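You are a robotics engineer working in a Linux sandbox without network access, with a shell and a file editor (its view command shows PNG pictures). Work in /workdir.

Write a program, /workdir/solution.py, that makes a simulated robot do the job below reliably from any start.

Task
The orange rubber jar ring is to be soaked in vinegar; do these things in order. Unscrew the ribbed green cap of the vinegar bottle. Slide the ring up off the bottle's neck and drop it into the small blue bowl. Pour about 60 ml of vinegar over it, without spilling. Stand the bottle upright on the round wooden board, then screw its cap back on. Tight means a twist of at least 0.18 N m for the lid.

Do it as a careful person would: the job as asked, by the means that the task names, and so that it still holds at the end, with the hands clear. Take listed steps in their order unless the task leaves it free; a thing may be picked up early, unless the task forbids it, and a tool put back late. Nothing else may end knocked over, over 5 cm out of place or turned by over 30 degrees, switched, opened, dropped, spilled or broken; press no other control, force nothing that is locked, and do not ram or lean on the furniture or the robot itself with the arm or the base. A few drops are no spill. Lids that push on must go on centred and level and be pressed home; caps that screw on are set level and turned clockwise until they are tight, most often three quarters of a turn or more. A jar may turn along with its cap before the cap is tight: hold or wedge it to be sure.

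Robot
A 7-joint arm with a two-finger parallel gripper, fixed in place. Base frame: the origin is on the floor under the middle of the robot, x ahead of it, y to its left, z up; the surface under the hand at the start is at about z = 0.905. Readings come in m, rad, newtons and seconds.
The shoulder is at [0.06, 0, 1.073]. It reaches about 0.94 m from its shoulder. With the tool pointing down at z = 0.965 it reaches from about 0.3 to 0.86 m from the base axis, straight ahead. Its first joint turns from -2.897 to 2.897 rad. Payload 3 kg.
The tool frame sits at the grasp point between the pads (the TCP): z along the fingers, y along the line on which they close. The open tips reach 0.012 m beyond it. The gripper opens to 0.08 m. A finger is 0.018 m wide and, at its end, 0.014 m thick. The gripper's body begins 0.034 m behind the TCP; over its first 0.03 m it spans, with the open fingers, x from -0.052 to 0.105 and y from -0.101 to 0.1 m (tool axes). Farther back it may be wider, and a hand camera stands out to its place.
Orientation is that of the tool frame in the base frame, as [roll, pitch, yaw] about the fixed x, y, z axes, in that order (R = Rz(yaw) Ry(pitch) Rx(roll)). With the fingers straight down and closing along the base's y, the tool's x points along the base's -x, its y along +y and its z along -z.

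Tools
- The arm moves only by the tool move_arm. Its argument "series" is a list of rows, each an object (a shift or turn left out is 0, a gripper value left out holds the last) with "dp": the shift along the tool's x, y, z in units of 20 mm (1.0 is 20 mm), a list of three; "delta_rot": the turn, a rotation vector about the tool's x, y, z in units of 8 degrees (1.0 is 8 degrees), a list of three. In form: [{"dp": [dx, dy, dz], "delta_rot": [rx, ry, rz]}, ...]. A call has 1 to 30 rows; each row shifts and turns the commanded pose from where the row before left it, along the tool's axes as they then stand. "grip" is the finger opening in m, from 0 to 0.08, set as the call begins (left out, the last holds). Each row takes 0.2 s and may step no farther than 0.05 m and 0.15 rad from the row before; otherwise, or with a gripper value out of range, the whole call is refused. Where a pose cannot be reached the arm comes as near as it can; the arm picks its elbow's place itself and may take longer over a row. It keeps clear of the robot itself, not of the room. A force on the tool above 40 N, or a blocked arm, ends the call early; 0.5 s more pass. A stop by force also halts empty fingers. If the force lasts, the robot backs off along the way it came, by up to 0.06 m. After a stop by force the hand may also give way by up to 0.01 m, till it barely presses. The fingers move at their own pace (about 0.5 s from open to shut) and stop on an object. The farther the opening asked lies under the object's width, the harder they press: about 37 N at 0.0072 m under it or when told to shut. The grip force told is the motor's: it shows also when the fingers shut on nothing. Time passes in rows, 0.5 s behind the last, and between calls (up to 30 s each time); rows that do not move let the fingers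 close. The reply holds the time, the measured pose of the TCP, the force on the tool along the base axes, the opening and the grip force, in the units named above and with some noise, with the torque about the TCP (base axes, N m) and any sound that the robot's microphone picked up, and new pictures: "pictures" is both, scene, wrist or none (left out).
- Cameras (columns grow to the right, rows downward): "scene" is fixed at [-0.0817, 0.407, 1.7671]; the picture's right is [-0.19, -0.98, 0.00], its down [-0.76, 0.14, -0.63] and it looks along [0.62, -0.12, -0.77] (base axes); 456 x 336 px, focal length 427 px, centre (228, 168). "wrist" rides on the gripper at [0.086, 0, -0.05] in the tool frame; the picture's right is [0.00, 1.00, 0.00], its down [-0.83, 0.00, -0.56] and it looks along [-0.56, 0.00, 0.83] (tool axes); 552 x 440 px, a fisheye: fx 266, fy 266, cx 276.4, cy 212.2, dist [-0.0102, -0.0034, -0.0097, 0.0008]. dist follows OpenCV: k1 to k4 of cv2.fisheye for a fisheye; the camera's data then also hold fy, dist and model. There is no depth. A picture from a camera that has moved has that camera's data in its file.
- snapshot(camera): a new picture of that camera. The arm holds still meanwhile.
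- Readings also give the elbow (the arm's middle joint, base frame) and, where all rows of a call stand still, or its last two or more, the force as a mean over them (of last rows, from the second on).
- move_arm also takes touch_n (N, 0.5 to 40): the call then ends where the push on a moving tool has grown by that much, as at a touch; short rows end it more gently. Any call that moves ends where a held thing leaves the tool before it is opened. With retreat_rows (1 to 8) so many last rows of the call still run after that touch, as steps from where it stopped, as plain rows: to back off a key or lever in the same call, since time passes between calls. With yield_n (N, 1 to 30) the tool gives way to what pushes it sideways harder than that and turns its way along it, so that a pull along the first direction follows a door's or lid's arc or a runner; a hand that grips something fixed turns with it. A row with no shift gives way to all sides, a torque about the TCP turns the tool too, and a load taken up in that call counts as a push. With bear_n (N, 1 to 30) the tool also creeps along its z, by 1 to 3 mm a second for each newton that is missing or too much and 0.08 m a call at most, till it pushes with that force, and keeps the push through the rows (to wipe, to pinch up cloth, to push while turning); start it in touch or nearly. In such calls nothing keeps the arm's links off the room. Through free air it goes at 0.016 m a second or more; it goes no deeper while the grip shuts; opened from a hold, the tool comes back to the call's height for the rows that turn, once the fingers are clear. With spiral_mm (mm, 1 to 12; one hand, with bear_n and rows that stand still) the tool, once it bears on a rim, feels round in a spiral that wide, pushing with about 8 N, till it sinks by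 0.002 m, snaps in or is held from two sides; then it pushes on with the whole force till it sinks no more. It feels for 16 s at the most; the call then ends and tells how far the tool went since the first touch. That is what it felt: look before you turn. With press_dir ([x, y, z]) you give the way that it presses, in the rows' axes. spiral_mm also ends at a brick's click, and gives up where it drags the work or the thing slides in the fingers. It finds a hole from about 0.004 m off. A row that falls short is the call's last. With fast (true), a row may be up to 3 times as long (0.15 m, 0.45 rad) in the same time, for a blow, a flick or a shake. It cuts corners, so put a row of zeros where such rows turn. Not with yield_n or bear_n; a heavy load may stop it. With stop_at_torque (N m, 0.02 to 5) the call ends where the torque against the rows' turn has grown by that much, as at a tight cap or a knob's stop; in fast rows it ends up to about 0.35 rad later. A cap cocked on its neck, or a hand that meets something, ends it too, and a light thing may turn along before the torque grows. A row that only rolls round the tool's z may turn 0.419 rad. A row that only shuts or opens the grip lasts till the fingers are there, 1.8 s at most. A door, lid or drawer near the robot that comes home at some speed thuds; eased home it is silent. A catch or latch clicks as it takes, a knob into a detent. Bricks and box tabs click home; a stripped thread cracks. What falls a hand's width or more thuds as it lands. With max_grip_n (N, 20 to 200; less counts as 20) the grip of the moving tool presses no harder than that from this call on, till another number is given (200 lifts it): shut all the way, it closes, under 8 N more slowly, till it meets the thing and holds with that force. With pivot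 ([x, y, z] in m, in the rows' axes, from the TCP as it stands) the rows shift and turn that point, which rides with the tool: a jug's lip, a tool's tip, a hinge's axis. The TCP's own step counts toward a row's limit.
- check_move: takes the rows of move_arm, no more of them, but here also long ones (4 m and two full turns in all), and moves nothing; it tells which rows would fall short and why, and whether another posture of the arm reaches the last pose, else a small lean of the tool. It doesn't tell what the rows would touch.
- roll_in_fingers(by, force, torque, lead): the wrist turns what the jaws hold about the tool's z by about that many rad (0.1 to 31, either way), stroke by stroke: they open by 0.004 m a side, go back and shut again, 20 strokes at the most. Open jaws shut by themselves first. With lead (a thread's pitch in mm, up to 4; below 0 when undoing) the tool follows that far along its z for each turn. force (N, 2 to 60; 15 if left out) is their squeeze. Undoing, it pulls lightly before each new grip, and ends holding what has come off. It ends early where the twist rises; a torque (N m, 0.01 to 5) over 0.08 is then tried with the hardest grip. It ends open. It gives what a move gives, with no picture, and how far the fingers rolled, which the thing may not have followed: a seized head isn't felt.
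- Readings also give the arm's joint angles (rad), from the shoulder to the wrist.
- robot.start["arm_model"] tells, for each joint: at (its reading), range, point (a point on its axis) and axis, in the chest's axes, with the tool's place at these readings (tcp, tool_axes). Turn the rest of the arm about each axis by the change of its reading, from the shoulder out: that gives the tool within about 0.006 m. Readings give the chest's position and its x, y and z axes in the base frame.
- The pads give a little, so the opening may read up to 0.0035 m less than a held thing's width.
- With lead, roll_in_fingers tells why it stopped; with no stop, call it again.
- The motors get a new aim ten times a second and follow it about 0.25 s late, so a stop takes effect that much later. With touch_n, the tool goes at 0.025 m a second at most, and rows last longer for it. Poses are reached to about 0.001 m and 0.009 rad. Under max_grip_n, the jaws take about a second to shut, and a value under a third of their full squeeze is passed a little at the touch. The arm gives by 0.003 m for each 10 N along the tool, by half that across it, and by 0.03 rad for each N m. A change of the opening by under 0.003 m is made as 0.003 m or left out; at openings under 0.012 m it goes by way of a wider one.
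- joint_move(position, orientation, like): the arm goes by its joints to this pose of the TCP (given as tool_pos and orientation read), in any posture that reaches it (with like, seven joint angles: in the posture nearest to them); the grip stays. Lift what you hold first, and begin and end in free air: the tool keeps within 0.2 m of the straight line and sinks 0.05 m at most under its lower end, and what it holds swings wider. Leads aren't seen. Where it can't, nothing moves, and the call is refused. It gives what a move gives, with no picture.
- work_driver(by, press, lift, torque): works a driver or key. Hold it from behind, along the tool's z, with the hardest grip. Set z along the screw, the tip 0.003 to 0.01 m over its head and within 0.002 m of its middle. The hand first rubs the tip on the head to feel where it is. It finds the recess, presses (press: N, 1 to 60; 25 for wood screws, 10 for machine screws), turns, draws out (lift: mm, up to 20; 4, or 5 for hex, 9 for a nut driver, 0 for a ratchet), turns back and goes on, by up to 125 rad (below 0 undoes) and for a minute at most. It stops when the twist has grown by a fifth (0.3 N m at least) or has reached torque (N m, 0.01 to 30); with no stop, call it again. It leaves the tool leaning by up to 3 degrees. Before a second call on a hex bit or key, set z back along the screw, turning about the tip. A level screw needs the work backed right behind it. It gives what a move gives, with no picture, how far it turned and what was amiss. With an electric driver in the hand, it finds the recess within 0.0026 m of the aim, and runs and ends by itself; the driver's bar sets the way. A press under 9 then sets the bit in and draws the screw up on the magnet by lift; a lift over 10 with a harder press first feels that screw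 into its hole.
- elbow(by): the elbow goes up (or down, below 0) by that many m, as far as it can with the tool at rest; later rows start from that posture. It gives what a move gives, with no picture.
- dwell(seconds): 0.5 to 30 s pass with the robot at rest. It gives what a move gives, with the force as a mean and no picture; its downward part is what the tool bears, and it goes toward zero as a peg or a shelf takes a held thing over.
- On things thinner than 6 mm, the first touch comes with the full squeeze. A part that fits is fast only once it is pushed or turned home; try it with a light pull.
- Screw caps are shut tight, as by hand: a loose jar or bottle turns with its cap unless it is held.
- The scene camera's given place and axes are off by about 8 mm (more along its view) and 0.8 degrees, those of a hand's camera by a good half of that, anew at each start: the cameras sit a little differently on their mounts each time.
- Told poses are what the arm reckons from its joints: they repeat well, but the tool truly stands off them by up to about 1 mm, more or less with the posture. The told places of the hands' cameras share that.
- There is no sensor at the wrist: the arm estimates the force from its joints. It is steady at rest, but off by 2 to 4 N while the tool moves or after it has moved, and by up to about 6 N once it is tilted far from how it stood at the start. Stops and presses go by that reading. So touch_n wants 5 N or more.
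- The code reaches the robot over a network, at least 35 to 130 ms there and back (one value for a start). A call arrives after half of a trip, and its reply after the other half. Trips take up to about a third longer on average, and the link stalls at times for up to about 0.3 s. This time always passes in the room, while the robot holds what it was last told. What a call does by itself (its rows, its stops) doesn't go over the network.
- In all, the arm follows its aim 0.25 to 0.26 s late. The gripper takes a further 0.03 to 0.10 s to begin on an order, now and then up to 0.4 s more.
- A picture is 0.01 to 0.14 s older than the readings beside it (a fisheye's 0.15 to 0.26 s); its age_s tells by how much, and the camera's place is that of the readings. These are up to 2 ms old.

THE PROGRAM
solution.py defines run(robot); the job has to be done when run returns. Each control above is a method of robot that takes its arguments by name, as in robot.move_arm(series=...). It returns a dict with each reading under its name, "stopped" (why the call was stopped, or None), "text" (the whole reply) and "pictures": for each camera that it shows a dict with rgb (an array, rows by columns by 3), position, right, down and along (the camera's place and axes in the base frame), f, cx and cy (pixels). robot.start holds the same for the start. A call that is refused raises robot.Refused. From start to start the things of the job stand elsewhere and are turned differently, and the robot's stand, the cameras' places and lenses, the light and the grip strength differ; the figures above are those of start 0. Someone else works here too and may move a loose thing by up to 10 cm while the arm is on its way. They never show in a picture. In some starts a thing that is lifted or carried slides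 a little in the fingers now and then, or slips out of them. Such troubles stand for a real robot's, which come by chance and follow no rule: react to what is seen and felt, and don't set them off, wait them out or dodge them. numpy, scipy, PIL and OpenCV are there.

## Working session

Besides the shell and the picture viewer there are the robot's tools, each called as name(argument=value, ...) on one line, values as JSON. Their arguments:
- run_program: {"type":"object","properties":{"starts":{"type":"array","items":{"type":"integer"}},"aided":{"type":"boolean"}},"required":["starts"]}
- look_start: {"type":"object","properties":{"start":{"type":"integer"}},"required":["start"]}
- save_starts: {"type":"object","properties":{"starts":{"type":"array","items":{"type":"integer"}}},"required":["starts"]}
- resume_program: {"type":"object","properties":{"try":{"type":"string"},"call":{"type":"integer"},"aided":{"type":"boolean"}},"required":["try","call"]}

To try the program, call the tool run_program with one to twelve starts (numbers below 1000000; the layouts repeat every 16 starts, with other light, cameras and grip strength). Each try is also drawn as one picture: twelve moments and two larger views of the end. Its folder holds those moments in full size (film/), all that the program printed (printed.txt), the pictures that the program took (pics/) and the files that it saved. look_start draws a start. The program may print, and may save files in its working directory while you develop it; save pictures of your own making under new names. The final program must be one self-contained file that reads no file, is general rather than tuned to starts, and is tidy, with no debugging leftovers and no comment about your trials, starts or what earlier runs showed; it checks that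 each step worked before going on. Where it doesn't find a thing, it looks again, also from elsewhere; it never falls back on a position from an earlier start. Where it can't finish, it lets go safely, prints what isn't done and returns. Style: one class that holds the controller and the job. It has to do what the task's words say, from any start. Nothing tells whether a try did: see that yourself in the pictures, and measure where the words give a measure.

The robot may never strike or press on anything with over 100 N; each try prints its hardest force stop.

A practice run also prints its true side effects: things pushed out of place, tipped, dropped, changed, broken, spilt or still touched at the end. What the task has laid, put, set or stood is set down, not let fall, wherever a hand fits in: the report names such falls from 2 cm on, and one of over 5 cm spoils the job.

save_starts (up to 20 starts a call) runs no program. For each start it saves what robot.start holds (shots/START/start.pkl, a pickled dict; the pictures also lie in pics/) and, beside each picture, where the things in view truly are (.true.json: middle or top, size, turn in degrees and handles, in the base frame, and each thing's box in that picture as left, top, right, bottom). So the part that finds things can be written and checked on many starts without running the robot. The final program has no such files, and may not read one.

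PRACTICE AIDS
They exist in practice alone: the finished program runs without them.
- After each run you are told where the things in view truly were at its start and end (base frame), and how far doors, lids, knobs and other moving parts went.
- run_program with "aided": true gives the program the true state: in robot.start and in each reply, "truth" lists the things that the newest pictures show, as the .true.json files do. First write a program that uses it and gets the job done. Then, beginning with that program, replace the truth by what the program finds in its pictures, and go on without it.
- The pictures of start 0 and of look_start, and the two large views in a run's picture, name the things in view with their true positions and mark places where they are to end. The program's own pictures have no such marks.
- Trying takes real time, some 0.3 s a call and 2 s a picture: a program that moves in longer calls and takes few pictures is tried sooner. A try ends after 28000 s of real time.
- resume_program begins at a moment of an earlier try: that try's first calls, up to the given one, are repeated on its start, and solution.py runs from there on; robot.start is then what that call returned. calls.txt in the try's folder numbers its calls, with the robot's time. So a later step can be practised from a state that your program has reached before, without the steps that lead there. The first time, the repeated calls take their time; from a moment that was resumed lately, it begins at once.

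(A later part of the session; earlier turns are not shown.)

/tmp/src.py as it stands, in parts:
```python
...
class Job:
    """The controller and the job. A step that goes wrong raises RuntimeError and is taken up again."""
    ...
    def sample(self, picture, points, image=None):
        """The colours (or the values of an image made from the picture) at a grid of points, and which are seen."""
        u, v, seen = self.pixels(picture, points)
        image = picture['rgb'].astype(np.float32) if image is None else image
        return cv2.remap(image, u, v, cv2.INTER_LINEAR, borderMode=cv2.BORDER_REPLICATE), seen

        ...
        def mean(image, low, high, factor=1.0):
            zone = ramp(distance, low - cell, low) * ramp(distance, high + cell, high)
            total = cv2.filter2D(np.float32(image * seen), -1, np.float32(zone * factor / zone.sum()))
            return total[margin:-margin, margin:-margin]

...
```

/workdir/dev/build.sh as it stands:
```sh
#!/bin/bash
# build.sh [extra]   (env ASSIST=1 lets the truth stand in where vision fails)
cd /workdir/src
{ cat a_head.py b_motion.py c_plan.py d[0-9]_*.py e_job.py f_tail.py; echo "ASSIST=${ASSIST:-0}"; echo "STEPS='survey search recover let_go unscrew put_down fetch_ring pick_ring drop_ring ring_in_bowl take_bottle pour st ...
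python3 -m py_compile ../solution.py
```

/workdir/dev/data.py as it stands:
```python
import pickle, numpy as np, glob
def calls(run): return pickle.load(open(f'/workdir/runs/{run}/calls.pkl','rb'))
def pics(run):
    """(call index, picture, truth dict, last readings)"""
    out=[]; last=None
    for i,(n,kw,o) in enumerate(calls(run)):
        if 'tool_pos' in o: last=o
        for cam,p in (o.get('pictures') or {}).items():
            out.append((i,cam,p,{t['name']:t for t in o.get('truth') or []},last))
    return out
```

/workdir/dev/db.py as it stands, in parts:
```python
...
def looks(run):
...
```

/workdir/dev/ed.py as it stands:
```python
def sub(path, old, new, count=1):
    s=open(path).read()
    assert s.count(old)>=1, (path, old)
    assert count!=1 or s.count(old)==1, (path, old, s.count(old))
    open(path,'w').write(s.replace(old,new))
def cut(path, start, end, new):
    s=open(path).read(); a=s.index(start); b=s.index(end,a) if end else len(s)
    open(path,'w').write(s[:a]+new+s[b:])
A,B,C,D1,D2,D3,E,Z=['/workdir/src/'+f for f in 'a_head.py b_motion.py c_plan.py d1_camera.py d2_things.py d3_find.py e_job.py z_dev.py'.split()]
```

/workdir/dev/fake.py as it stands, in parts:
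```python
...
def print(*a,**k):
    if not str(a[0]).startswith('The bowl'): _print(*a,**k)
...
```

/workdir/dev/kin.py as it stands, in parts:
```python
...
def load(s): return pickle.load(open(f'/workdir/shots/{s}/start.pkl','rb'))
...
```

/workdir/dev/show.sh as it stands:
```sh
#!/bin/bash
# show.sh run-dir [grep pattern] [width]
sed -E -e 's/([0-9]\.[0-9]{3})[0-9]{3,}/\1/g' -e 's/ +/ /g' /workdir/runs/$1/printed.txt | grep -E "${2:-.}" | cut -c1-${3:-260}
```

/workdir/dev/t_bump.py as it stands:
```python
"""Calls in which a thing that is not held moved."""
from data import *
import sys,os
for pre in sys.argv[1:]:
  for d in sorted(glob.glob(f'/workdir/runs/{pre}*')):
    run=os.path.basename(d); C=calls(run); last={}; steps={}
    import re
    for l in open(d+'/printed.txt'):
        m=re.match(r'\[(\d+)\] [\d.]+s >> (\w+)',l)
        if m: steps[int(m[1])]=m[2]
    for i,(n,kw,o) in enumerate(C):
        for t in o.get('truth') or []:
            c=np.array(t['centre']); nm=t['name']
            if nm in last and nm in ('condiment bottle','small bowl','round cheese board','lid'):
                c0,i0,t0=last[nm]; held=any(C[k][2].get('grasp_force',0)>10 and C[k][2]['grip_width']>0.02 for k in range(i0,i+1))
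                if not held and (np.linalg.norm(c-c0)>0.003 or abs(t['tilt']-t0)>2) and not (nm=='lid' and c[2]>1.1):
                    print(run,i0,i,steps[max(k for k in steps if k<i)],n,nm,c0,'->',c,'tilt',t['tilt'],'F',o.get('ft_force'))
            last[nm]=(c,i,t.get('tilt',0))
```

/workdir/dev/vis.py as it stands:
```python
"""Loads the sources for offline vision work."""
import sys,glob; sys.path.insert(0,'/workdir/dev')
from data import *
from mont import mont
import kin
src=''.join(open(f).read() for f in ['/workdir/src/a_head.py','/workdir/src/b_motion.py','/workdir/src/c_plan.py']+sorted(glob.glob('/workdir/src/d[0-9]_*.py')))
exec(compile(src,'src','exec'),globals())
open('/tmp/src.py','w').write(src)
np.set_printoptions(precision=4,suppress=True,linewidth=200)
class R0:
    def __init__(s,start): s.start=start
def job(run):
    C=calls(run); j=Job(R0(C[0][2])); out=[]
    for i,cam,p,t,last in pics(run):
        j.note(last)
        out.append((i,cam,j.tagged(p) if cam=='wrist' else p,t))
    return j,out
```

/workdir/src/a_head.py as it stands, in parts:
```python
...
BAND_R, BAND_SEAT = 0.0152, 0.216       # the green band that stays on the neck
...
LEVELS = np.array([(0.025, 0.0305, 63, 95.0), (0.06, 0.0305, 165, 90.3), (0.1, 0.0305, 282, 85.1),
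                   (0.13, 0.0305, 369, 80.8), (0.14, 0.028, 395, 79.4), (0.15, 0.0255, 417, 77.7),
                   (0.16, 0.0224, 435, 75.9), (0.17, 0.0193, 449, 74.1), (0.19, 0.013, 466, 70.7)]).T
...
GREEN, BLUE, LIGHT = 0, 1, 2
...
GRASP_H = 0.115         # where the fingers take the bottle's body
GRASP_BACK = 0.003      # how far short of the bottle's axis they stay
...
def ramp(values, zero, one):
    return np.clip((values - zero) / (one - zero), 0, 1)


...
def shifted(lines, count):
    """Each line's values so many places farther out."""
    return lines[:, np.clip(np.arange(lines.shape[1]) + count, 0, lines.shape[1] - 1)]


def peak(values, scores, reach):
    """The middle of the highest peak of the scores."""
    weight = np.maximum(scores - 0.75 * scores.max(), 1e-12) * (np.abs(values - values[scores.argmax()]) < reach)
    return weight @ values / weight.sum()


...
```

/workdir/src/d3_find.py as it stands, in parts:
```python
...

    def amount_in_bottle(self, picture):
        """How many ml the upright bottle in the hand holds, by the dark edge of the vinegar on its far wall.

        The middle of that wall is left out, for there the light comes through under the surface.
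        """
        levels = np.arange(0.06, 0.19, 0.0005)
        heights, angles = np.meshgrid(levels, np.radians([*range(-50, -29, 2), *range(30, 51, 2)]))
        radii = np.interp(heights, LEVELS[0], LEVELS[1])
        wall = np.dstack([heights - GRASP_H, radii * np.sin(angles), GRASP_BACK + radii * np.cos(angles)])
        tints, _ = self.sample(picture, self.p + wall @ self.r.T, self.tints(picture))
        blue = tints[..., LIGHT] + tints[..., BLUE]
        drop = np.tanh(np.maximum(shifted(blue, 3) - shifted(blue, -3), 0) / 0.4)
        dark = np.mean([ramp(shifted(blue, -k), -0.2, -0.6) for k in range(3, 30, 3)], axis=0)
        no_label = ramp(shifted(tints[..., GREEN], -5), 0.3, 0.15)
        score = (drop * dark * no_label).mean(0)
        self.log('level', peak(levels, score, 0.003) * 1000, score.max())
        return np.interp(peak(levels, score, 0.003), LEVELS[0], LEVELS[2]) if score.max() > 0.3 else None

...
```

```bash
cd /workdir; for r in runs/044*; do echo "== $(basename $r)"; dev/show.sh $(basename $r) ' (nudged|tipped|measured|level) |holds about|Trouble|MOVED|search' 150 | sed -E 's/\| p.*//' | sed -E 's/^\[[0-9]+\] [0-9.]+s //' | grep -v -- '-6.0' | tr '\n' ';' ; echo; done | cut -c1-900; cd dev; PYTHONPATH=. python3 t_bump.py 044 2>&1 | cut -c1-220 | head
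```

```text
== 044_start115
 [202] move_arm stopped in row 5: the held thing left the tool; the commanded pose is now the measured one;Trouble: the bottle left the fingers.;level 113.276 0.923 ;nudged 84.863 0.1 84.901 ;tipped 84.863 84.901 ;level 101.179 0.908 ;measured 84.901 tint edge level tilt 30.556 33.614 35.08 34.467 ;nudged 86.075 0.1 86.104 ;tipped 86.075 86.104 ;level 86.55 0.706 ;measured 86.104 tint edge level tilt 69.187 70.078 77.84 61.087 ;The bowl holds about 70 ml.;
== 044_start116
level 123.002 0.982 ;nudged 83.493 0.1 83.526 ;tipped 83.493 83.411 ;level 111.754 0.863 ;measured 83.411 tint edge level tilt 25.185 None 32.621 32.533 ;nudged 84.769 0.1 85.015 ;tipped 84.769 84.901 ;level 99.16 0.874 ;measured 84.901 tint edge level tilt 65.866 69.412 69.163 62.673 ;The bowl holds about 68 ml.;
== 044_start119
 [109] move_arm stopped in row 3: the held thing left the tool; the commanded pose is now the measured one;Trouble: the cap left the fingers.;level 116.829 0.906 ;nudged 84.353 0.1 84.5 ;tipped 84.353 84.5 ;level 105.014 0.927 ;measured 84.5 tint edge level tilt 25.033 None 34.264 36.656 ;nudged 85.704 0.1 85.588 ;tipped 85.704 85.875 ;level 90.379 0.987 ;measured 85.875 tint edge level tilt 68.03 68.717 76.946 66.234 ;The bowl holds about 68 ml.;
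== 044_start122
level 166.499 0.979 ;nudged 79.543 0.1 79.4 ;tipped 79.543 79.286 ;level 140.954 0.968 ;measured 79.286 tint edge level tilt 43.916 None 47.001 47.619 ;nudged 80.02 0.1 80.031 ;tipped 80.02 80.031 ;level 136.978 0.968 ;measured 80.031 tint edge level tilt 53.094 None 56.955 60.809 ;The bowl holds about 57 ml.;
== 044_start123
level 148.029 0.93 ;nudged 80.916 0.1 80.775 ;tipped 80.916 80.775 ;level 133.338 0.943 ;measured 80.775 tint edge level tilt 26.652 None 34.983 43.206 ;nudged 82.014 0.1 81.921 ;tipped 82.014 82.208 ;level 123.398 0.984 ;measured 82.208 tint edge level tilt 55.221 59.684 62.808 72.146 ;The bowl holds about 61 ml.;
== 044_start124
level 137.706 0.891 ;nudged 81.854 0.1 81.635 ;nudged 81.854 0.25 82.208 ;tipped 81.854 82.208 ;level 104.681 0.895 ;measured 82.208 tint edge level tilt 65.808 66.164 93.462 48.519 ;The bowl holds about 66 ml.;
== 044_start125
level 126.667 0.981 ;nudged 83.011 0.1 82.895 ;tipped 83.011 82.895 ;level 115.942 0.967 ;measured 82.895 tint edge level tilt 28.187 None 31.102 32.727 ;nudged 84.324 0.1 84.5 ;tipped 84.324 84.385 ;level 100.472 0.945 ;measured 84.385 tint edge level tilt 67.371 67.009 75.965 62.867 ;The bowl holds about 67 ml.;
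== 044_start126
level 163.959 0.814 ;nudged 79.666 0.1 79.687 ;tipped 79.666 79.687 ;level 140.215 0.683 ;measured 79.687 tint edge level tilt 37.188 None 45.069 50.868 ;nudged 80.491 0.1 80.603 ;tipped 80.491 80.489 ;level 132.585 0.797 ;measured 80.489 tint edge level tilt 56.074 54.979 64.823 65.765 ;The bowl holds about 60 ml.;
```

```bash
cd /workdir; for r in 044_start115 044_start119 044_start116; do echo "== $r"; dev/show.sh $r 'twist|>> (unscrew|recap)|touched|lean' 300 | sed -E 's/\| p \[[^]]*\]//; s/rub\[.*//; s/\[[0-9. ,]+\] y/ y/g' | cut -c1-150 | sed -n '/recap/,$p'; done
```

```text
== 044_start115
[262] 371.5s >> recap [ 0.43 0.35 -0.1 1.66 1.92 0.99 1.05]  F [-0.3, 0.6, 0.2] w 0.0795 0.2 con y157 t0 lid y178 t0
 lean [38. 0. 80.]
[288] 414.7s touched 0 [-0.1841 -0.5138 3.5749]  F [-1.6, 0.6, 0.4] w 0.0307 29.8 con y158 t0 lid y160 t0
[292] 418.8s twist 26.667 rise -0.3 -0.199 [-0.1 0.3]  F [-2.1, 0.0, 8.8] w 0.0307 29.9 con y157 t0 lid y134 t0
[295] 422.1s twist 53.333 rise -0.6 -0.333 [0. 0.1]  F [-1.8, -0.8, 10.7] w 0.0307 30.5 con y157 t0 lid y107 t0
[296] 423.8s twist 80.0 rise -0.8 -0.071 [-0.1 0.3]  F [-0.8, -1.0, 9.2] w 0.0307 30.2 con y157 t0 lid y80 t0
[311] 441.9s twist 106.667 rise -1.2 -0.297 [-0.0858 -0.5528]  F [0.2, -0.4, 8.5] w 0.0307 30.1 con y157 t0 lid y54 t0
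[319] 449.5s twist 26.667 rise -0.1 -0.187 [0.0142 0.0472]  F [-0.6, -0.8, 31.3] w 0.0307 29.9 con y157 t0 lid y28 t0
[320] 451.1s twist 53.333 rise -0.5 -0.247 [ 0.1142 -0.4528]  F [0.1, 0.3, 29.4] w 0.0307 29.8 con y156 t0 lid y1 t0
[336] 468.6s twist 80.0 rise -0.9 -0.28 [-0.3592 0.3173]  F [-0.6, -0.6, 28.3] w 0.0307 30.0 con y157 t0 lid y-25 t0
[339] 471.9s twist 106.667 rise -1.4 -0.126 [0.0408 0.6173]  F [-0.1, 0.2, 31.3] w 0.0307 29.7 con y156 t0 lid y-51 t0
[340] 473.6s twist 133.333 rise -1.8 -0.009 [-0.2592 0.4173]  F [0.5, 0.9, 29.7] w 0.0307 30.1 con y156 t0 lid y-78 t0
[357] 492.1s twist 160.0 rise -2.1 -0.157 [-0.3318 0.089 ]  F [-0.7, 0.0, 30.6] w 0.0309 30.0 con y155 t0 lid y-104 t0
[358] 493.7s twist 186.667 rise -2.5 -0.026 [-1.1318 1.289 ]  F [0.7, -0.2, 29.0] w 0.0309 29.7 con y138 t0 lid y-130 t0
[361] 497.1s twist 213.333 rise -2.5 0.023 [ 1.0682 -0.211 ]  F [-1.1, -0.7, 31.4] w 0.0309 30.4 con y113 t0 lid y-156 t0
[379] 516.3s twist 240.0 rise -2.5 -0.421 [-1.139 1.4219]  F [-1.2, 2.1, 29.8] w 0.0309 30.3 con y87 t0 lid y179 t0
[381] 518.8s twist 266.667 rise -2.7 -0.149 [0.161 0.3219]  F [-0.4, 0.3, 28.8] w 0.0309 30.2 con y61 t0 lid y153 t0
[384] 522.1s twist 293.333 rise -2.9 0.267 [ 0.061 -0.1781]  F [0.4, 0.2, 32.6] w 0.0309 29.6 con y35 t0 lid y127 t0
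[400] 539.4s twist 320.0 rise -2.9 -0.332 [-1.104 0.9803]  F [0.5, 0.6, 29.6] w 0.0309 30.3 con y9 t0 lid y101 t0
== 044_start119
[205] 315.2s >> recap [-0.03 0.22 -0.09 1.84 -1.75 1.2 -1.05]  F [-0.7, -0.4, -2.5] w 0.08 0.1 con[0.731, -0.294, 1.035] y91 t0
 lean [ 18. 180. 130.]
[231] 355.0s touched 0 [ 0.3342 -0.1276 18.0647]  F [0.9, -0.4, 2.7] w 0.0304 32.8 con[0.731, -0.294, 1.035] y91 t0 lid[0.732, -0.293, 1.161] y10 t1
[234] 358.4s touched 1 [-0.6658 0.2724 17.9647]  F [0.8, 1.5, 1.7] w 0.0304 33.4 con[0.731, -0.294, 1.035] y91 t0 lid[0.731, -0.293, 1.161] y10 t1
[238] 364.4s touched 2 [-0.1658 -0.8276 6.3647]  F [0.6, 0.0, 1.6] w 0.0304 32.8 con[0.732, -0.294, 1.035] y91 t0 lid[0.732, -0.294, 1.149] y10 t0
[243] 369.6s twist 32.5 rise -0.5 0.176 [0.6 0.2]  F [0.7, 1.0, 10.3] w 0.0304 32.8 con[0.732, -0.294, 1.035] y92 t0 lid[0.732, -0.295, 1.149] y-21 t0
[244] 371.5s twist 65.0 rise -0.9 0.118 [0.5 0.5]  F [1.0, 0.7, 8.4] w 0.0304 33.3 con[0.732, -0.294, 1.035] y91 t0 lid[0.732, -0.294, 1.149] y-54 t0
[246] 374.1s twist 97.5 rise -1.0 0.114 [0.5 0.1]  F [0.8, 1.4, 13.2] w 0.0304 32.8 con[0.732, -0.295, 1.035] y91 t0 lid[0.731, -0.295, 1.148] y-86 t0
[253] 381.1s twist 32.5 rise -0.6 0.233 [ 0. -0.1]  F [1.9, -0.7, 33.7] w 0.0306 32.4 con[0.731, -0.295, 1.035] y91 t0 lid[0.731, -0.295, 1.148] y-119
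[272] 402.9s twist 65.0 rise -0.9 0.227 [ 0.1631 -0.2832]  F [1.4, -0.2, 31.1] w 0.0306 32.9 con[0.732, -0.294, 1.035] y91 t0 lid[0.732, -0.294, 1.147
[273] 404.7s twist 97.5 rise -1.3 0.271 [ 0.6631 -0.2832]  F [-0.2, 0.7, 30.9] w 0.0306 33.2 con[0.732, -0.294, 1.035] y91 t0 lid[0.732, -0.294, 1.147
[274] 406.6s twist 130.0 rise -2.0 0.075 [ 1.1631 -0.1832]  F [-0.6, -1.5, 33.0] w 0.0306 32.8 con[0.732, -0.294, 1.035] y91 t0 lid[0.733, -0.294, 1.1
[275] 408.4s twist 162.5 rise -2.3 0.097 [-0.0369 0.2168]  F [1.7, -0.8, 33.8] w 0.0306 32.7 con[0.732, -0.294, 1.035] y91 t0 lid[0.732, -0.294, 1.146
[295] 431.4s twist 195.0 rise -2.6 0.408 [-0.5112 -1.4186]  F [2.0, 0.2, 30.4] w 0.0306 33.5 con[0.73, -0.295, 1.035] y74 t0 lid[0.73, -0.295, 1.146] 
[297] 434.1s twist 227.5 rise -3.0 0.482 [0.7888 0.9814]  F [0.7, -0.6, 32.3] w 0.0306 32.9 con[0.732, -0.292, 1.035] y42 t0 lid[0.731, -0.292, 1.146]
[298] 436.1s twist 260.0 rise -3.3 0.29 [0.4888 0.4814]  F [-1.2, -1.1, 34.3] w 0.0306 32.9 con[0.732, -0.292, 1.035] y10 t0 lid[0.732, -0.292, 1.146]
[299] 437.9s twist 292.5 rise -3.2 0.392 [-0.4112 0.6814]  F [0.2, -0.1, 34.0] w 0.0306 32.9 con[0.732, -0.292, 1.035] y-21 t0 lid[0.731, -0.292, 1.14
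[318] 459.5s twist 325.0 rise -3.4 0.592 [ 0.0109 -0.4137]  F [-0.2, 1.0, 33.6] w 0.0306 32.5 con[0.732, -0.293, 1.035] y-54 t0 lid[0.732, -0.293, 1.1
== 044_start116
[196] 308.3s >> recap [0.18 0.16 0.06 1.91 1.76 1.23 1.03]  F [-0.2, -0.3, 2.0] w 0.08 0.0 con y165 t0 lid y152 t0
 lean [ 10. 180. 140.]
[220] 345.3s touched 0 [ 0.6945 -0.9241 3.497 ]  F [0.9, -0.5, 2.0] w 0.0307 32.4 con y165 t0 lid y-72 t0
[224] 349.8s twist 35.0 rise -0.4 -0.088 [-0.4 0.1]  F [1.5, -3.9, 8.8] w 0.0307 32.0 con y165 t0 lid y-107 t0
[226] 352.8s twist 70.0 rise -0.7 0.048 [-0.5 0.7]  F [0.8, 0.3, 9.5] w 0.0307 32.2 con y165 t0 lid y-142 t0
[227] 354.9s twist 105.0 rise -1.2 0.041 [-0.2 0.4]  F [0.3, 1.0, 9.2] w 0.0307 32.0 con y165 t0 lid y-176 t0
[233] 361.1s twist 35.0 rise -0.5 0.093 [0.1 0. ]  F [0.7, 1.3, 33.1] w 0.0307 32.2 con y164 t0 lid y148 t0
[251] 382.6s twist 70.0 rise -1.0 -0.021 [-0.4132 0.6133]  F [-2.1, -1.2, 26.9] w 0.0307 32.3 con y164 t0 lid y112 t0
[254] 386.3s twist 105.0 rise -1.6 -0.026 [-0.4132 0.9133]  F [-1.4, -1.5, 32.4] w 0.0307 32.4 con y163 t0 lid y77 t0
[255] 388.4s twist 140.0 rise -1.9 -0.022 [-0.0132 0.9133]  F [-0.9, 1.5, 31.9] w 0.0307 32.1 con y163 t1 lid y42 t1
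[256] 390.4s twist 175.0 rise -2.4 0.179 [ 1.7868 -0.3867]  F [2.9, 3.1, 34.8] w 0.0307 31.6 con y144 t1 lid y8 t1
[274] 411.4s twist 210.0 rise -2.7 0.269 [0.0227 0.7397]  F [0.2, -1.1, 32.4] w 0.0307 32.1 con y120 t0 lid y-27 t0
[275] 413.4s twist 245.0 rise -3.0 0.243 [0.2227 0.5397]  F [-0.6, -1.8, 29.8] w 0.0307 31.7 con y86 t0 lid y-62 t0
[277] 416.2s twist 280.0 rise -4.1 0.4 [ 0.1227 -0.1603]  F [0.6, 0.7, 29.4] w 0.031 31.6 con y54 t0 lid y-93 t0
[279] 419.1s twist 315.0 rise -8.3 0.285 [0.2227 0.2397]  F [0.8, -0.7, 29.6] w 0.0307 31.9 con y31 t0 lid y-117 t0
```

```bash
cd /workdir/dev; cat > t_slide.py <<'E'
from data import *
import sys, os
from scipy.spatial.transform import Rotation
for pre in sys.argv[1:]:
  for d in sorted(glob.glob(f'/workdir/runs/{pre}*')):
    run=os.path.basename(d)
    if not os.path.exists(d+'/calls.pkl'): continue
    C=calls(run); last=None; out=[]
    for i,(n,kw,o) in enumerate(C):
        if o.get('grasp_force',0)>15 and 0.055<o['grip_width']<0.07:
            for t in o.get('truth') or []:
                if t['name']=='condiment bottle':
                    r=Rotation.from_euler('xyz',o['orientation']).as_matrix()
                    c=(np.array(t['centre'])-o['tool_pos'])@r*1000
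                    if last is None or np.abs(c-last).max()>2.5:
                        out.append('%d:%s t%d/%d'%(i,np.round(c).astype(int),t['tilt'],np.degrees(np.arccos(r[2,0])))); last=c
    if len(out)>1: print(run,' '.join(out)[:330])
E
PYTHONPATH=. python3 t_slide.py 02 03 044 | head -50
```

```text
026_start50 113:[-52   0   3] t0/0 114:[-88   0   3] t0/0 145:[1 0 2] t0/0 173:[-1  0  3] t30/30
026_start54 227:[-54  -1   4] t0/0 228:[-89  -1   4] t0/0
026_start55 94:[-52   0   4] t0/0 95:[-88   0   4] t0/0 122:[1 0 4] t0/0
027_start54 2:[-53  -1   4] t0/0 8:[-50  -1   4] t0/0 23:[-53   0   4] t0/0 25:[-89   0   4] t0/0
028_start54 2:[-50  -1   4] t0/0 4:[-90  -1   5] t0/0
029_start54 2:[ 6 -1  4] t0/0 6:[-9 -1  4] t0/0 10:[-18  -1   4] t0/0 14:[-24  -1   4] t0/0 18:[-29  -1   4] t0/0 22:[-34  -1   4] t0/0 26:[-37  -1   4] t0/0 30:[-40  -1   4] t0/0 34:[-43  -1   4] t0/0
031_start51 171:[0 0 2] t0/0 200:[-5  0  3] t60/59 205:[-8  0  4] t60/60
031_start58 173:[1 0 3] t0/0 197:[-7 -1  3] t60/60 216:[-11   0   3] t0/0
033_start104 119:[ 2 -1  2] t0/0 133:[-1  0  2] t30/30
033_start106 170:[2 0 2] t1/0 171:[-1  1  1] t0/0
037_start105 119:[1 0 4] t0/0 120:[-5  0  4] t0/0
044_start115 201:[ 2 -1  1] t0/0 243:[-1  0  2] t80/79 251:[-5  1  3] t0/0
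044_start119 165:[2 1 4] t0/0 190:[-2  0  4] t30/30 199:[-9  0  3] t0/0
044_start124 119:[ 1 -1  3] t0/0 121:[-4  0  3] t0/0 127:[-8  0  3] t60/59 134:[-13   0   3] t30/30
044_start125 115:[1 0 4] t0/0 142:[-3  0  5] t1/0
```

```bash
cd /workdir/dev; cat data.py | head -30; cat > /tmp/v.py <<'E'
from data import *
import cv2
ims=[]
for run in ['044_start124','044_start119','044_start122']:
    C=calls(run); N=pickle.load(open(f'/workdir/runs/{run}/notes.pkl','rb'))
    ks=[n['call'] for n in N if n['by'][0]=='measure']
    print(run,ks)
    ims.append(np.hstack([C[k][2]['pictures']['wrist']['rgb'] for k in (ks[0],ks[-1])]))
cv2.imwrite('/tmp/m.png',np.vstack(ims)[...,::-1])
E
PYTHONPATH=. python3 /tmp/v.py
```

```text
import pickle, numpy as np, glob
def calls(run): return pickle.load(open(f'/workdir/runs/{run}/calls.pkl','rb'))
def pics(run):
    """(call index, picture, truth dict, last readings)"""
    out=[]; last=None
    for i,(n,kw,o) in enumerate(calls(run)):
        if 'tool_pos' in o: last=o
        for cam,p in (o.get('pictures') or {}).items():
            out.append((i,cam,p,{t['name']:t for t in o.get('truth') or []},last))
    return outTraceback (most recent call last):
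  File "/tmp/v.py", line 2, in <module>
    import cv2
ModuleNotFoundError: No module named 'cv2'
```

View /tmp/m.png

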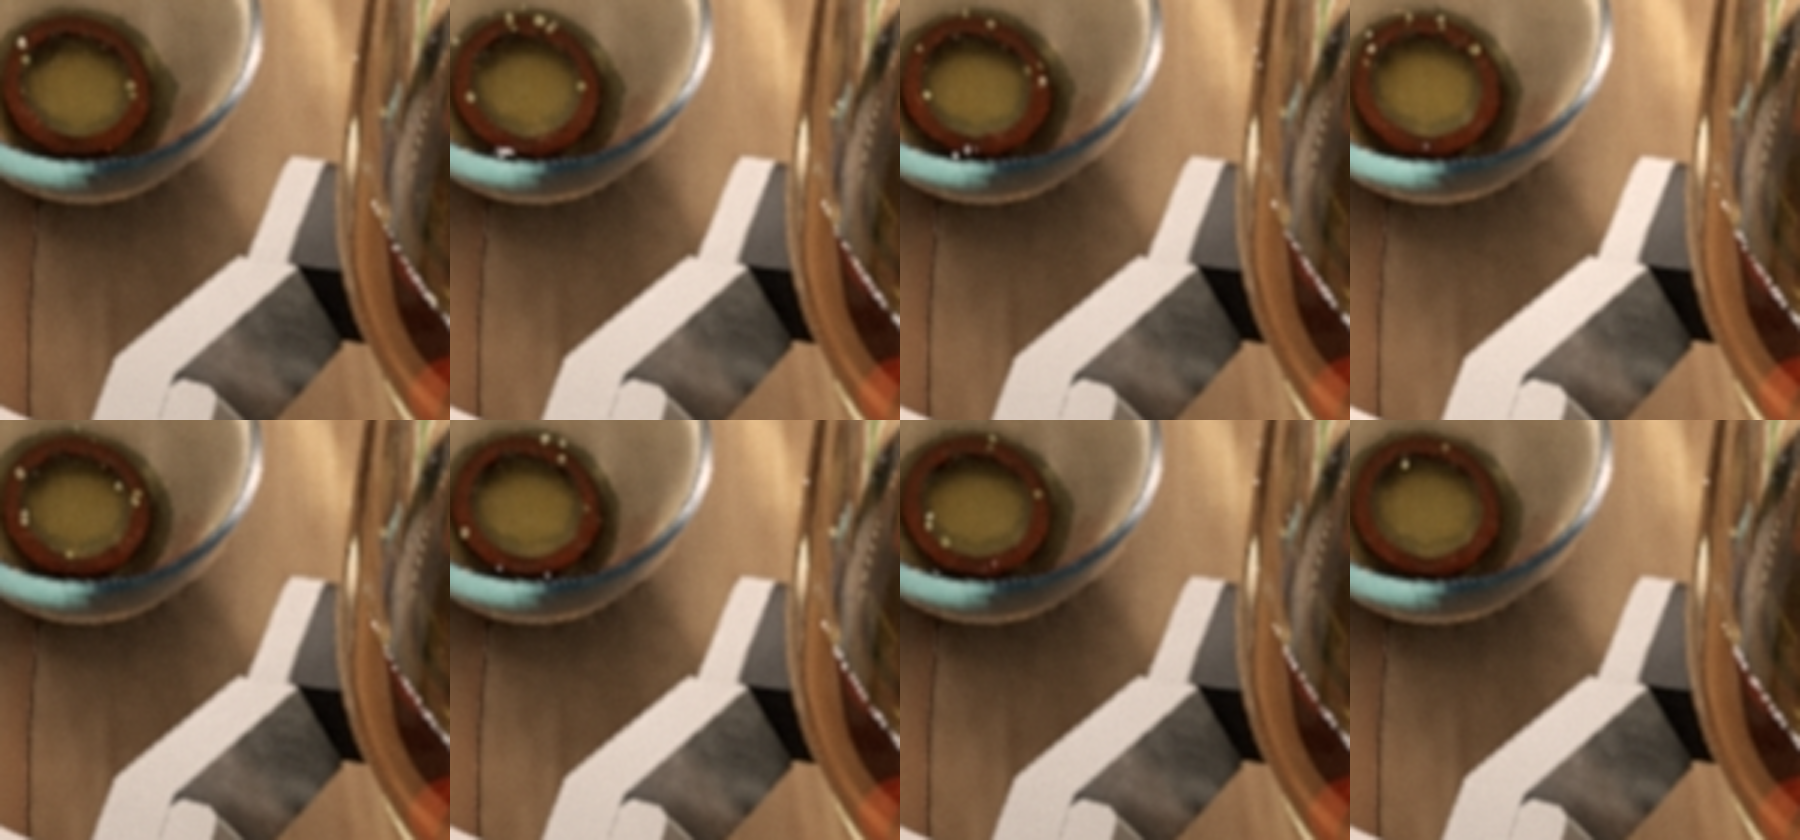

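```bash
cd /workdir/dev; head -12 t_pour.py; ls; sed -i 's/^import cv2/from PIL import Image/; s#^cv2.imwrite.*#Image.fromarray(np.vstack(ims)).save("/tmp/m.png")#' /tmp/v.py; PYTHONPATH=. python3 /tmp/v.py
```

```text
"""Montage of the level and bowl pictures of a run's pour, with the estimates drawn in."""
from db import *
import sys
Job.log=lambda *a:None
rows=[]
for run in sys.argv[1:]:
    lev,bow=[],[]
    for j,i,cam,p,T,n in looks(run):
        if cam!='wrist' or n['call']!=i or 'pour' not in n['by']+['']: continue
        im=p['rgb'][...,::-1].copy(); S=3
        if n['by'][0]=='measure':
            a=j.amount_in_bottle(p); h=np.interp(a or 0,LEVELS[2],LEVELS[0]); r=np.interp(h,LEVELS[0],LEVELS[1])
base.py
build.sh
cal.pkl
cam.py
data.py
db.py
dump.py
e1.py
e10.py
e11.py
e12.py
e13.py
e14.py
e2.py
e3.py
e4.py
e5.py
e6.py
e7.py
e8.py
e9.py
ed.py
fake.py
kin.py
last.sh
mk_band.py
mk_board.py
mk_world.py
mont.py
resume.py
scores.py
show.sh
t_ang.py
t_band0.py
t_band1.py
t_band2.py
t_band3.py
t_band4.py
t_band5.py
t_board.py
t_body.py
t_bump.py
t_cal.py
t_cal2.py
t_cal3.py
t_cap.py
t_cap2.py
t_dbg.py
t_det.py
t_lay.py
t_lev0.py
t_lev1.py
t_lev2.py
t_lev3.py
t_lev4.py
t_lev5.py
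t_lev6.py
t_pinch.py
t_plan.py
t_pour.py
t_reach.py
t_ring.py
t_ring2.py
t_scene.py
t_slide.py
t_survey.py
t_tall.py
t_vol0.py
t_vol1.py
t_vol2.py
t_vol3.py
t_vol4.py
t_vol5.py
t_vol6.py
t_vol7.py
t_vol8.py
vis.py
world.pkl
044_start124 [125, 137]
044_start119 [171, 182, 193]
044_start122 [255, 266, 277]
```

View /tmp/m.png

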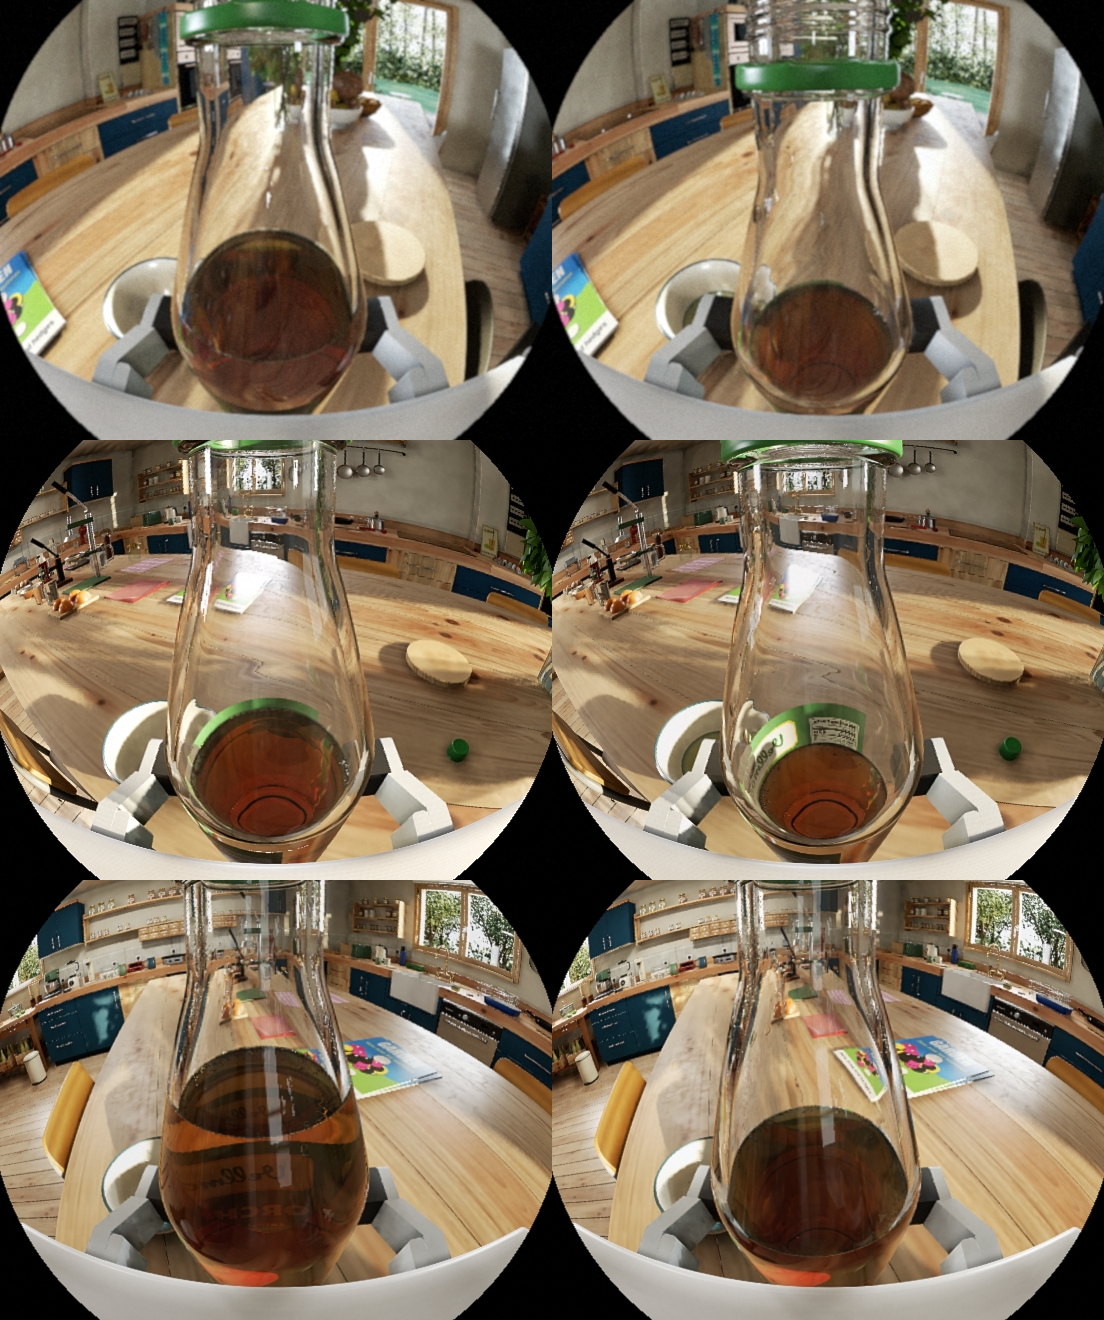

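```bash
cd /workdir/dev; cat db.py; cat base.py | head -20; which -a python3 python; python3 -c "import sys; print(sys.path)"
```

```text
"""All saved looks with the job's state and the truth."""
from vis import *
import pickle,os
def looks(run):
    C=calls(run); N=pickle.load(open(f'/workdir/runs/{run}/notes.pkl','rb')); j=Job(R0(C[0][2])); T={}; last=None
    good=[n for n in N if np.any(n['mount'])]
    if not good: return
    for i,(name,kw,o) in enumerate(C):
        for t in o.get('truth') or []: T[t['name']]=t
        if 'tool_pos' in o: j.note(o)
        for cam,p in (o.get('pictures') or {}).items():
            n=([good[0]]+[n for n in good if n['call']<=i])[-1]
            j.mount,j.table,j.wood,j.place,j.held=n['mount'],n['table'],n['wood'],dict(n['place']),n['held']
            yield j,i,cam,(j.tagged(p) if cam=='wrist' else dict(p)),dict(T),n
def state(T):
    b=np.array(T['condiment bottle']['centre']); l=T.get('lid'); r=T.get('rubber jar seal')
    capped=l is None or (apart(l['centre'],b)<0.004 and l['centre'][2]-b[2]<0.12)
    ring=r is not None and apart(r['centre'],b)<0.005 and abs(r['centre'][2]-b[2]-0.057)<0.004
    return b-[0,0,0.116],capped,ring
RUNS=[os.path.basename(d) for d in sorted(glob.glob('/workdir/runs/*')) if os.path.exists(d+'/notes.pkl') and os.path.basename(d)[:3] in ('015','016','026')]
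import numpy as np, cv2, pickle, json
from scipy.spatial.transform import Rotation as Rot
np.set_printoptions(precision=4,suppress=True,linewidth=200)
UP=np.array([0,0,1.])
def rotv(v): return Rot.from_rotvec(v).as_matrix()
def logr(R): return Rot.from_matrix(R).as_rotvec()
def euler(R):
    yaw=np.arctan2(R[1,0],R[0,0]) if np.hypot(R[0,0],R[1,0])>1e-6 else 0.
    M=rotv([0,0,-yaw])@R
    return [float(np.arctan2(-M[1,2],M[1,1])),float(np.arctan2(-M[2,0],M[0,0])),float(yaw)]
def frame(az,tilt,roll=0.):
    """tool z leans from straight down toward azimuth az by tilt; tool x points along az (camera ahead/up) at roll 0"""
    h=np.array([np.cos(az),np.sin(az),0])
    z=h*np.sin(tilt)-UP*np.cos(tilt); x=h*np.cos(tilt)+UP*np.sin(tilt)
    return np.column_stack([x,np.cross(z,x),z])@rotv([0,0,roll])
MODEL={'arm_model': {'at': [0.54158, -0.26128, 0.06056, 1.56451, 0.01623, 1.83766, 0.60406], 'range': [[-2.86234, 2.86234], [-1.72788, 1.72788], [-2.86234, 2.86234], [0.10472, 3.03687], [-2.86234, 2.86234], [-0.57596, 3.12414], [-3.64774, 2.07694]], 'point': [[0.06, 0.0, 0.0], [0.06, 0.0, 0.0], [-0.0099, -0.0421, 0.3053], [0.0557, 0.0032, 0.3265], [0.3418, 0.2024, 0.5074], [0.3418, 0.2024, 0.5074], [0.4142, 0.2525, 0.4005]], 'axis': [[0.0, 0.0, 1.0], [-0.5155, 0.8569, 0.0], [-0.2213, -0.1331, 0.9661], [-0.5647, 0.8252, -0.0156], [0.7937, 0.5481, 0.2639], [-0.5683, 0.8228, 0.0001], [0.0001, 0.0002, -1.0]], 'slides': [False, False, False, False, False, False, False], 'tcp': [0.4142, 0.2525, 0.3005], 'tool_axes': [[-1.0, -0.0004, -0.0001], [-0.0004, 1.0, 0.0002], [0.0001, 0.0002, -1.0]]}, 'chest position': [-0.0, -0.0001, 1.073]}
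class Kin:
    def __init__(s,start):
        m=start['arm_model']; c=np.array(start['chest position'])
        s.q0=np.array(m['at']); s.rng=np.array(m['range']); s.pt=np.array(m['point'])+c
/bin/python3
/bin/python
```

```bash
cd /workdir/dev; head -8 vis.py | cut -c1-200; cat > /tmp/e.py <<'E'
from ed import *
sub(D3, '''    def amount_in_bottle(self, picture):''', '''    def on_bottle(self, picture, heights, radii, angles):
        """The tints at points of the held bottle, angle 0 being its far side, and which of them are seen."""
        points = np.dstack([heights - GRASP_H, radii * np.sin(angles), GRASP_BACK + radii * np.cos(angles)])
        return self.sample(picture, self.p + points @ self.r.T, self.tints(picture))

    def slide(self, picture):
        """How far the upright bottle has slid down in the fingers: the band on its neck then comes into view."""
        slides = np.arange(-0.004, 0.03, 0.0005)
        heights, angles = np.meshgrid(BAND_SEAT - 0.002 - slides, np.radians(range(130, 231, 5)))
        tints, seen = self.on_bottle(picture, heights, BAND_R, angles)
        green = ramp(tints[..., GREEN], 0.2, 0.45) * seen
        score = (shifted(green, -1) - np.maximum(shifted(green, 1), shifted(green, 5))).mean(0)
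        self.log('slide', peak(slides, score, 0.002) * 1000, score.max())
        return peak(slides, score, 0.002) if score.max() > 0.4 else 0.0

    def amount_in_bottle(self, picture):''')
sub(D3, '''        radii = np.interp(heights, LEVELS[0], LEVELS[1])
        wall = np.dstack([heights - GRASP_H, radii * np.sin(angles), GRASP_BACK + radii * np.cos(angles)])
        tints, _ = self.sample(picture, self.p + wall @ self.r.T, self.tints(picture))
''', '''        tints, _ = self.on_bottle(picture, heights - self.slide(picture), np.interp(heights, *LEVELS[:2]), angles)
''')
E
PYTHONPATH=. python3 /tmp/e.py; ./build.sh; cat > t_slide2.py <<'E'
from db import *
import sys
L={}
Job.log=lambda s,tag,*a:L.__setitem__(tag,a)
for pre in sys.argv[1:]:
  for d in sorted(glob.glob(f'/workdir/runs/{pre}*')):
    run=os.path.basename(d); out=[]
    if not os.path.exists(d+'/notes.pkl'): continue
    try:
      for j,i,cam,p,T,n in looks(run):
        if cam!='wrist' or n['call']!=i or n['by'][0]!='measure': continue
        a=j.amount_in_bottle(p); c=(np.array(T['condiment bottle']['centre'])-j.p)@j.r*1000
        out.append('[true %.1f z%.1f est %.1f s%.2f lev %.1f ml %.0f]'%(1.5-c[0],c[2],*L['slide'],L['level'][0],a or 0))
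    except Exception as e: out.append(repr(e)[:40])
    if out: print(run,' '.join(out))
E
python3 t_slide2.py 026 031 032 033 037 044
```

```text
"""Loads the sources for offline vision work."""
import sys,glob; sys.path.insert(0,'/workdir/dev')
from data import *
from mont import mont
import kin
src=''.join(open(f).read() for f in ['/workdir/src/a_head.py','/workdir/src/b_motion.py','/workdir/src/c_plan.py']+sorted(glob.glob('/workdir/src/d[0-9]_*.py')))
exec(compile(src,'src','exec'),globals())
open('/tmp/src.py','w').write(src)
031_start51 [true 1.6 z3.2 est 6.0 s0.17 lev 134.0 ml 379] [true 9.3 z4.7 est 9.7 s0.90 lev 125.3 ml 355] [true 9.2 z5.3 est 9.2 s0.91 lev 118.0 ml 334]
031_start58 [true 0.5 z3.4 est 4.6 s0.23 lev 146.8 ml 410] [true 1.0 z3.4 est 4.6 s0.20 lev 132.4 ml 375] [true 7.6 z2.6 est 7.5 s0.69 lev 124.3 ml 353] [true 7.7 z3.3 est 7.2 s0.74 lev 122.0 ml 346]
032_start51 KeyError('wrist')
033_start100 [true 0.5 z2.6 est -0.2 s0.31 lev 146.0 ml 408] [true 0.2 z3.2 est -0.5 s0.42 lev 129.4 ml 367] [true 0.9 z2.4 est -0.5 s0.41 lev 122.4 ml 347]
033_start101 [true 1.4 z4.7 est 6.2 s0.21 lev 150.5 ml 418] [true 2.0 z4.1 est 6.0 s0.22 lev 129.8 ml 369] [true 2.3 z4.1 est 6.2 s0.21 lev 127.4 ml 361]
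033_start104 [true -0.5 z2.5 est 1.5 s0.28 lev 123.8 ml 351] [true 3.2 z1.1 est 1.5 s0.83 lev 113.0 ml 320] [true 2.6 z1.7 est 1.5 s0.82 lev 104.2 ml 294] [true 2.7 z1.6 est 1.8 s0.83 lev 97.4 ml 274]
033_start106 [true 2.9 z0.6 est 15.8 s0.03 lev 153.5 ml 423] [true 2.9 z0.5 est 15.5 s0.03 lev 129.2 ml 367]
037_start102 [true -1.6 z1.0 est 16.0 s0.05 lev 125.3 ml 355] [true -2.4 z1.3 est 11.5 s0.03 lev 115.2 ml 326] [true -2.0 z1.3 est 20.5 s0.02 lev 104.1 ml 294]
037_start105 [true 6.4 z3.7 est 11.3 s0.17 lev 117.7 ml 333] [true 7.2 z4.4 est 11.3 s0.13 lev 103.0 ml 291] [true 6.9 z4.3 est 11.6 s0.18 lev 95.3 ml 268]
037_start107 [true 0.5 z3.1 est 0.5 s0.36 lev 107.9 ml 305] [true 0.7 z3.4 est 0.5 s0.46 lev 103.7 ml 293] [true 0.4 z2.6 est 0.5 s0.38 lev 89.5 ml 251] [true 0.2 z3.1 est 0.4 s0.28 lev 83.2 ml 233]
037_start108 [true -0.3 z3.4 est 23.4 s0.05 lev 125.9 ml 357] [true -0.5 z2.6 est 22.0 s0.06 lev 116.4 ml 330] [true 0.2 z3.0 est 22.8 s0.07 lev 105.8 ml 299]
037_start109 [true 0.7 z4.6 est 14.5 s0.16 lev 110.6 ml 313] [true 1.0 z4.3 est 4.5 s0.16 lev 99.7 ml 281] [true 0.3 z4.2 est 4.5 s0.17 lev 89.2 ml 250]
037_start110 [true 1.9 z5.6 est 27.4 s0.07 lev 120.2 ml 341] [true 2.6 z5.1 est 26.8 s0.07 lev 114.0 ml 323] [true 2.5 z5.9 est 27.7 s0.07 lev 100.3 ml 283]
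037_start111 [true 2.7 z4.3 est 7.3 s0.21 lev 139.5 ml 394] [true 3.1 z4.5 est 7.3 s0.23 lev 127.2 ml 361] [true 2.7 z4.6 est 7.2 s0.26 lev 120.9 ml 343]
037_start112 [true 1.1 z2.5 est 4.4 s0.16 lev 158.7 ml 433] [true 0.4 z2.0 est 4.5 s0.15 lev 136.8 ml 387] [true 0.6 z1.8 est 4.1 s0.12 lev 130.4 ml 370]
044_start115 [true -1.1 z1.9 est 3.2 s0.27 lev 113.3 ml 320] [true 0.1 z1.9 est 3.3 s0.27 lev 101.2 ml 285] [true 1.6 z1.5 est 1.5 s0.27 lev 86.6 ml 243]
044_start116 [true 1.4 z4.5 est 4.9 s0.19 lev 123.0 ml 349] [true 1.2 z4.8 est 5.3 s0.13 lev 111.8 ml 316] [true 0.5 z3.8 est 4.7 s0.20 lev 99.2 ml 280]
044_start119 [true 0.3 z3.6 est 4.1 s0.30 lev 116.8 ml 331] [true 0.3 z4.2 est 4.2 s0.28 lev 105.0 ml 297] [true 3.7 z4.3 est 4.0 s0.60 lev 94.4 ml 266]
044_start122 [true 0.3 z1.7 est 5.5 s0.06 lev 166.5 ml 444] [true 0.9 z2.3 est 22.5 s0.04 lev 141.0 ml 397] [true 0.4 z2.2 est 22.5 s0.05 lev 137.0 ml 387]
044_start123 [true -0.7 z3.1 est 29.5 s0.06 lev 148.0 ml 413] [true -0.4 z2.9 est 22.0 s0.02 lev 133.3 ml 378] [true -0.3 z2.1 est 9.2 s0.02 lev 123.4 ml 350]
044_start124 [true 5.7 z2.4 est 6.0 s0.70 lev 145.8 ml 408] [true 15.4 z3.1 est 15.5 s0.91 lev 120.2 ml 341]
044_start125 [true 2.0 z4.1 est 20.0 s0.04 lev 126.7 ml 359] [true 1.6 z4.3 est 20.0 s0.05 lev 115.9 ml 328] [true 4.7 z4.8 est 8.2 s0.14 lev 100.5 ml 283]
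044_start126 [true 2.3 z5.2 est 4.6 s0.20 lev 164.0 ml 441] [true 1.6 z4.8 est 4.7 s0.14 lev 140.2 ml 395] [true 2.3 z5.1 est 4.8 s0.11 lev 132.6 ml 376]
```

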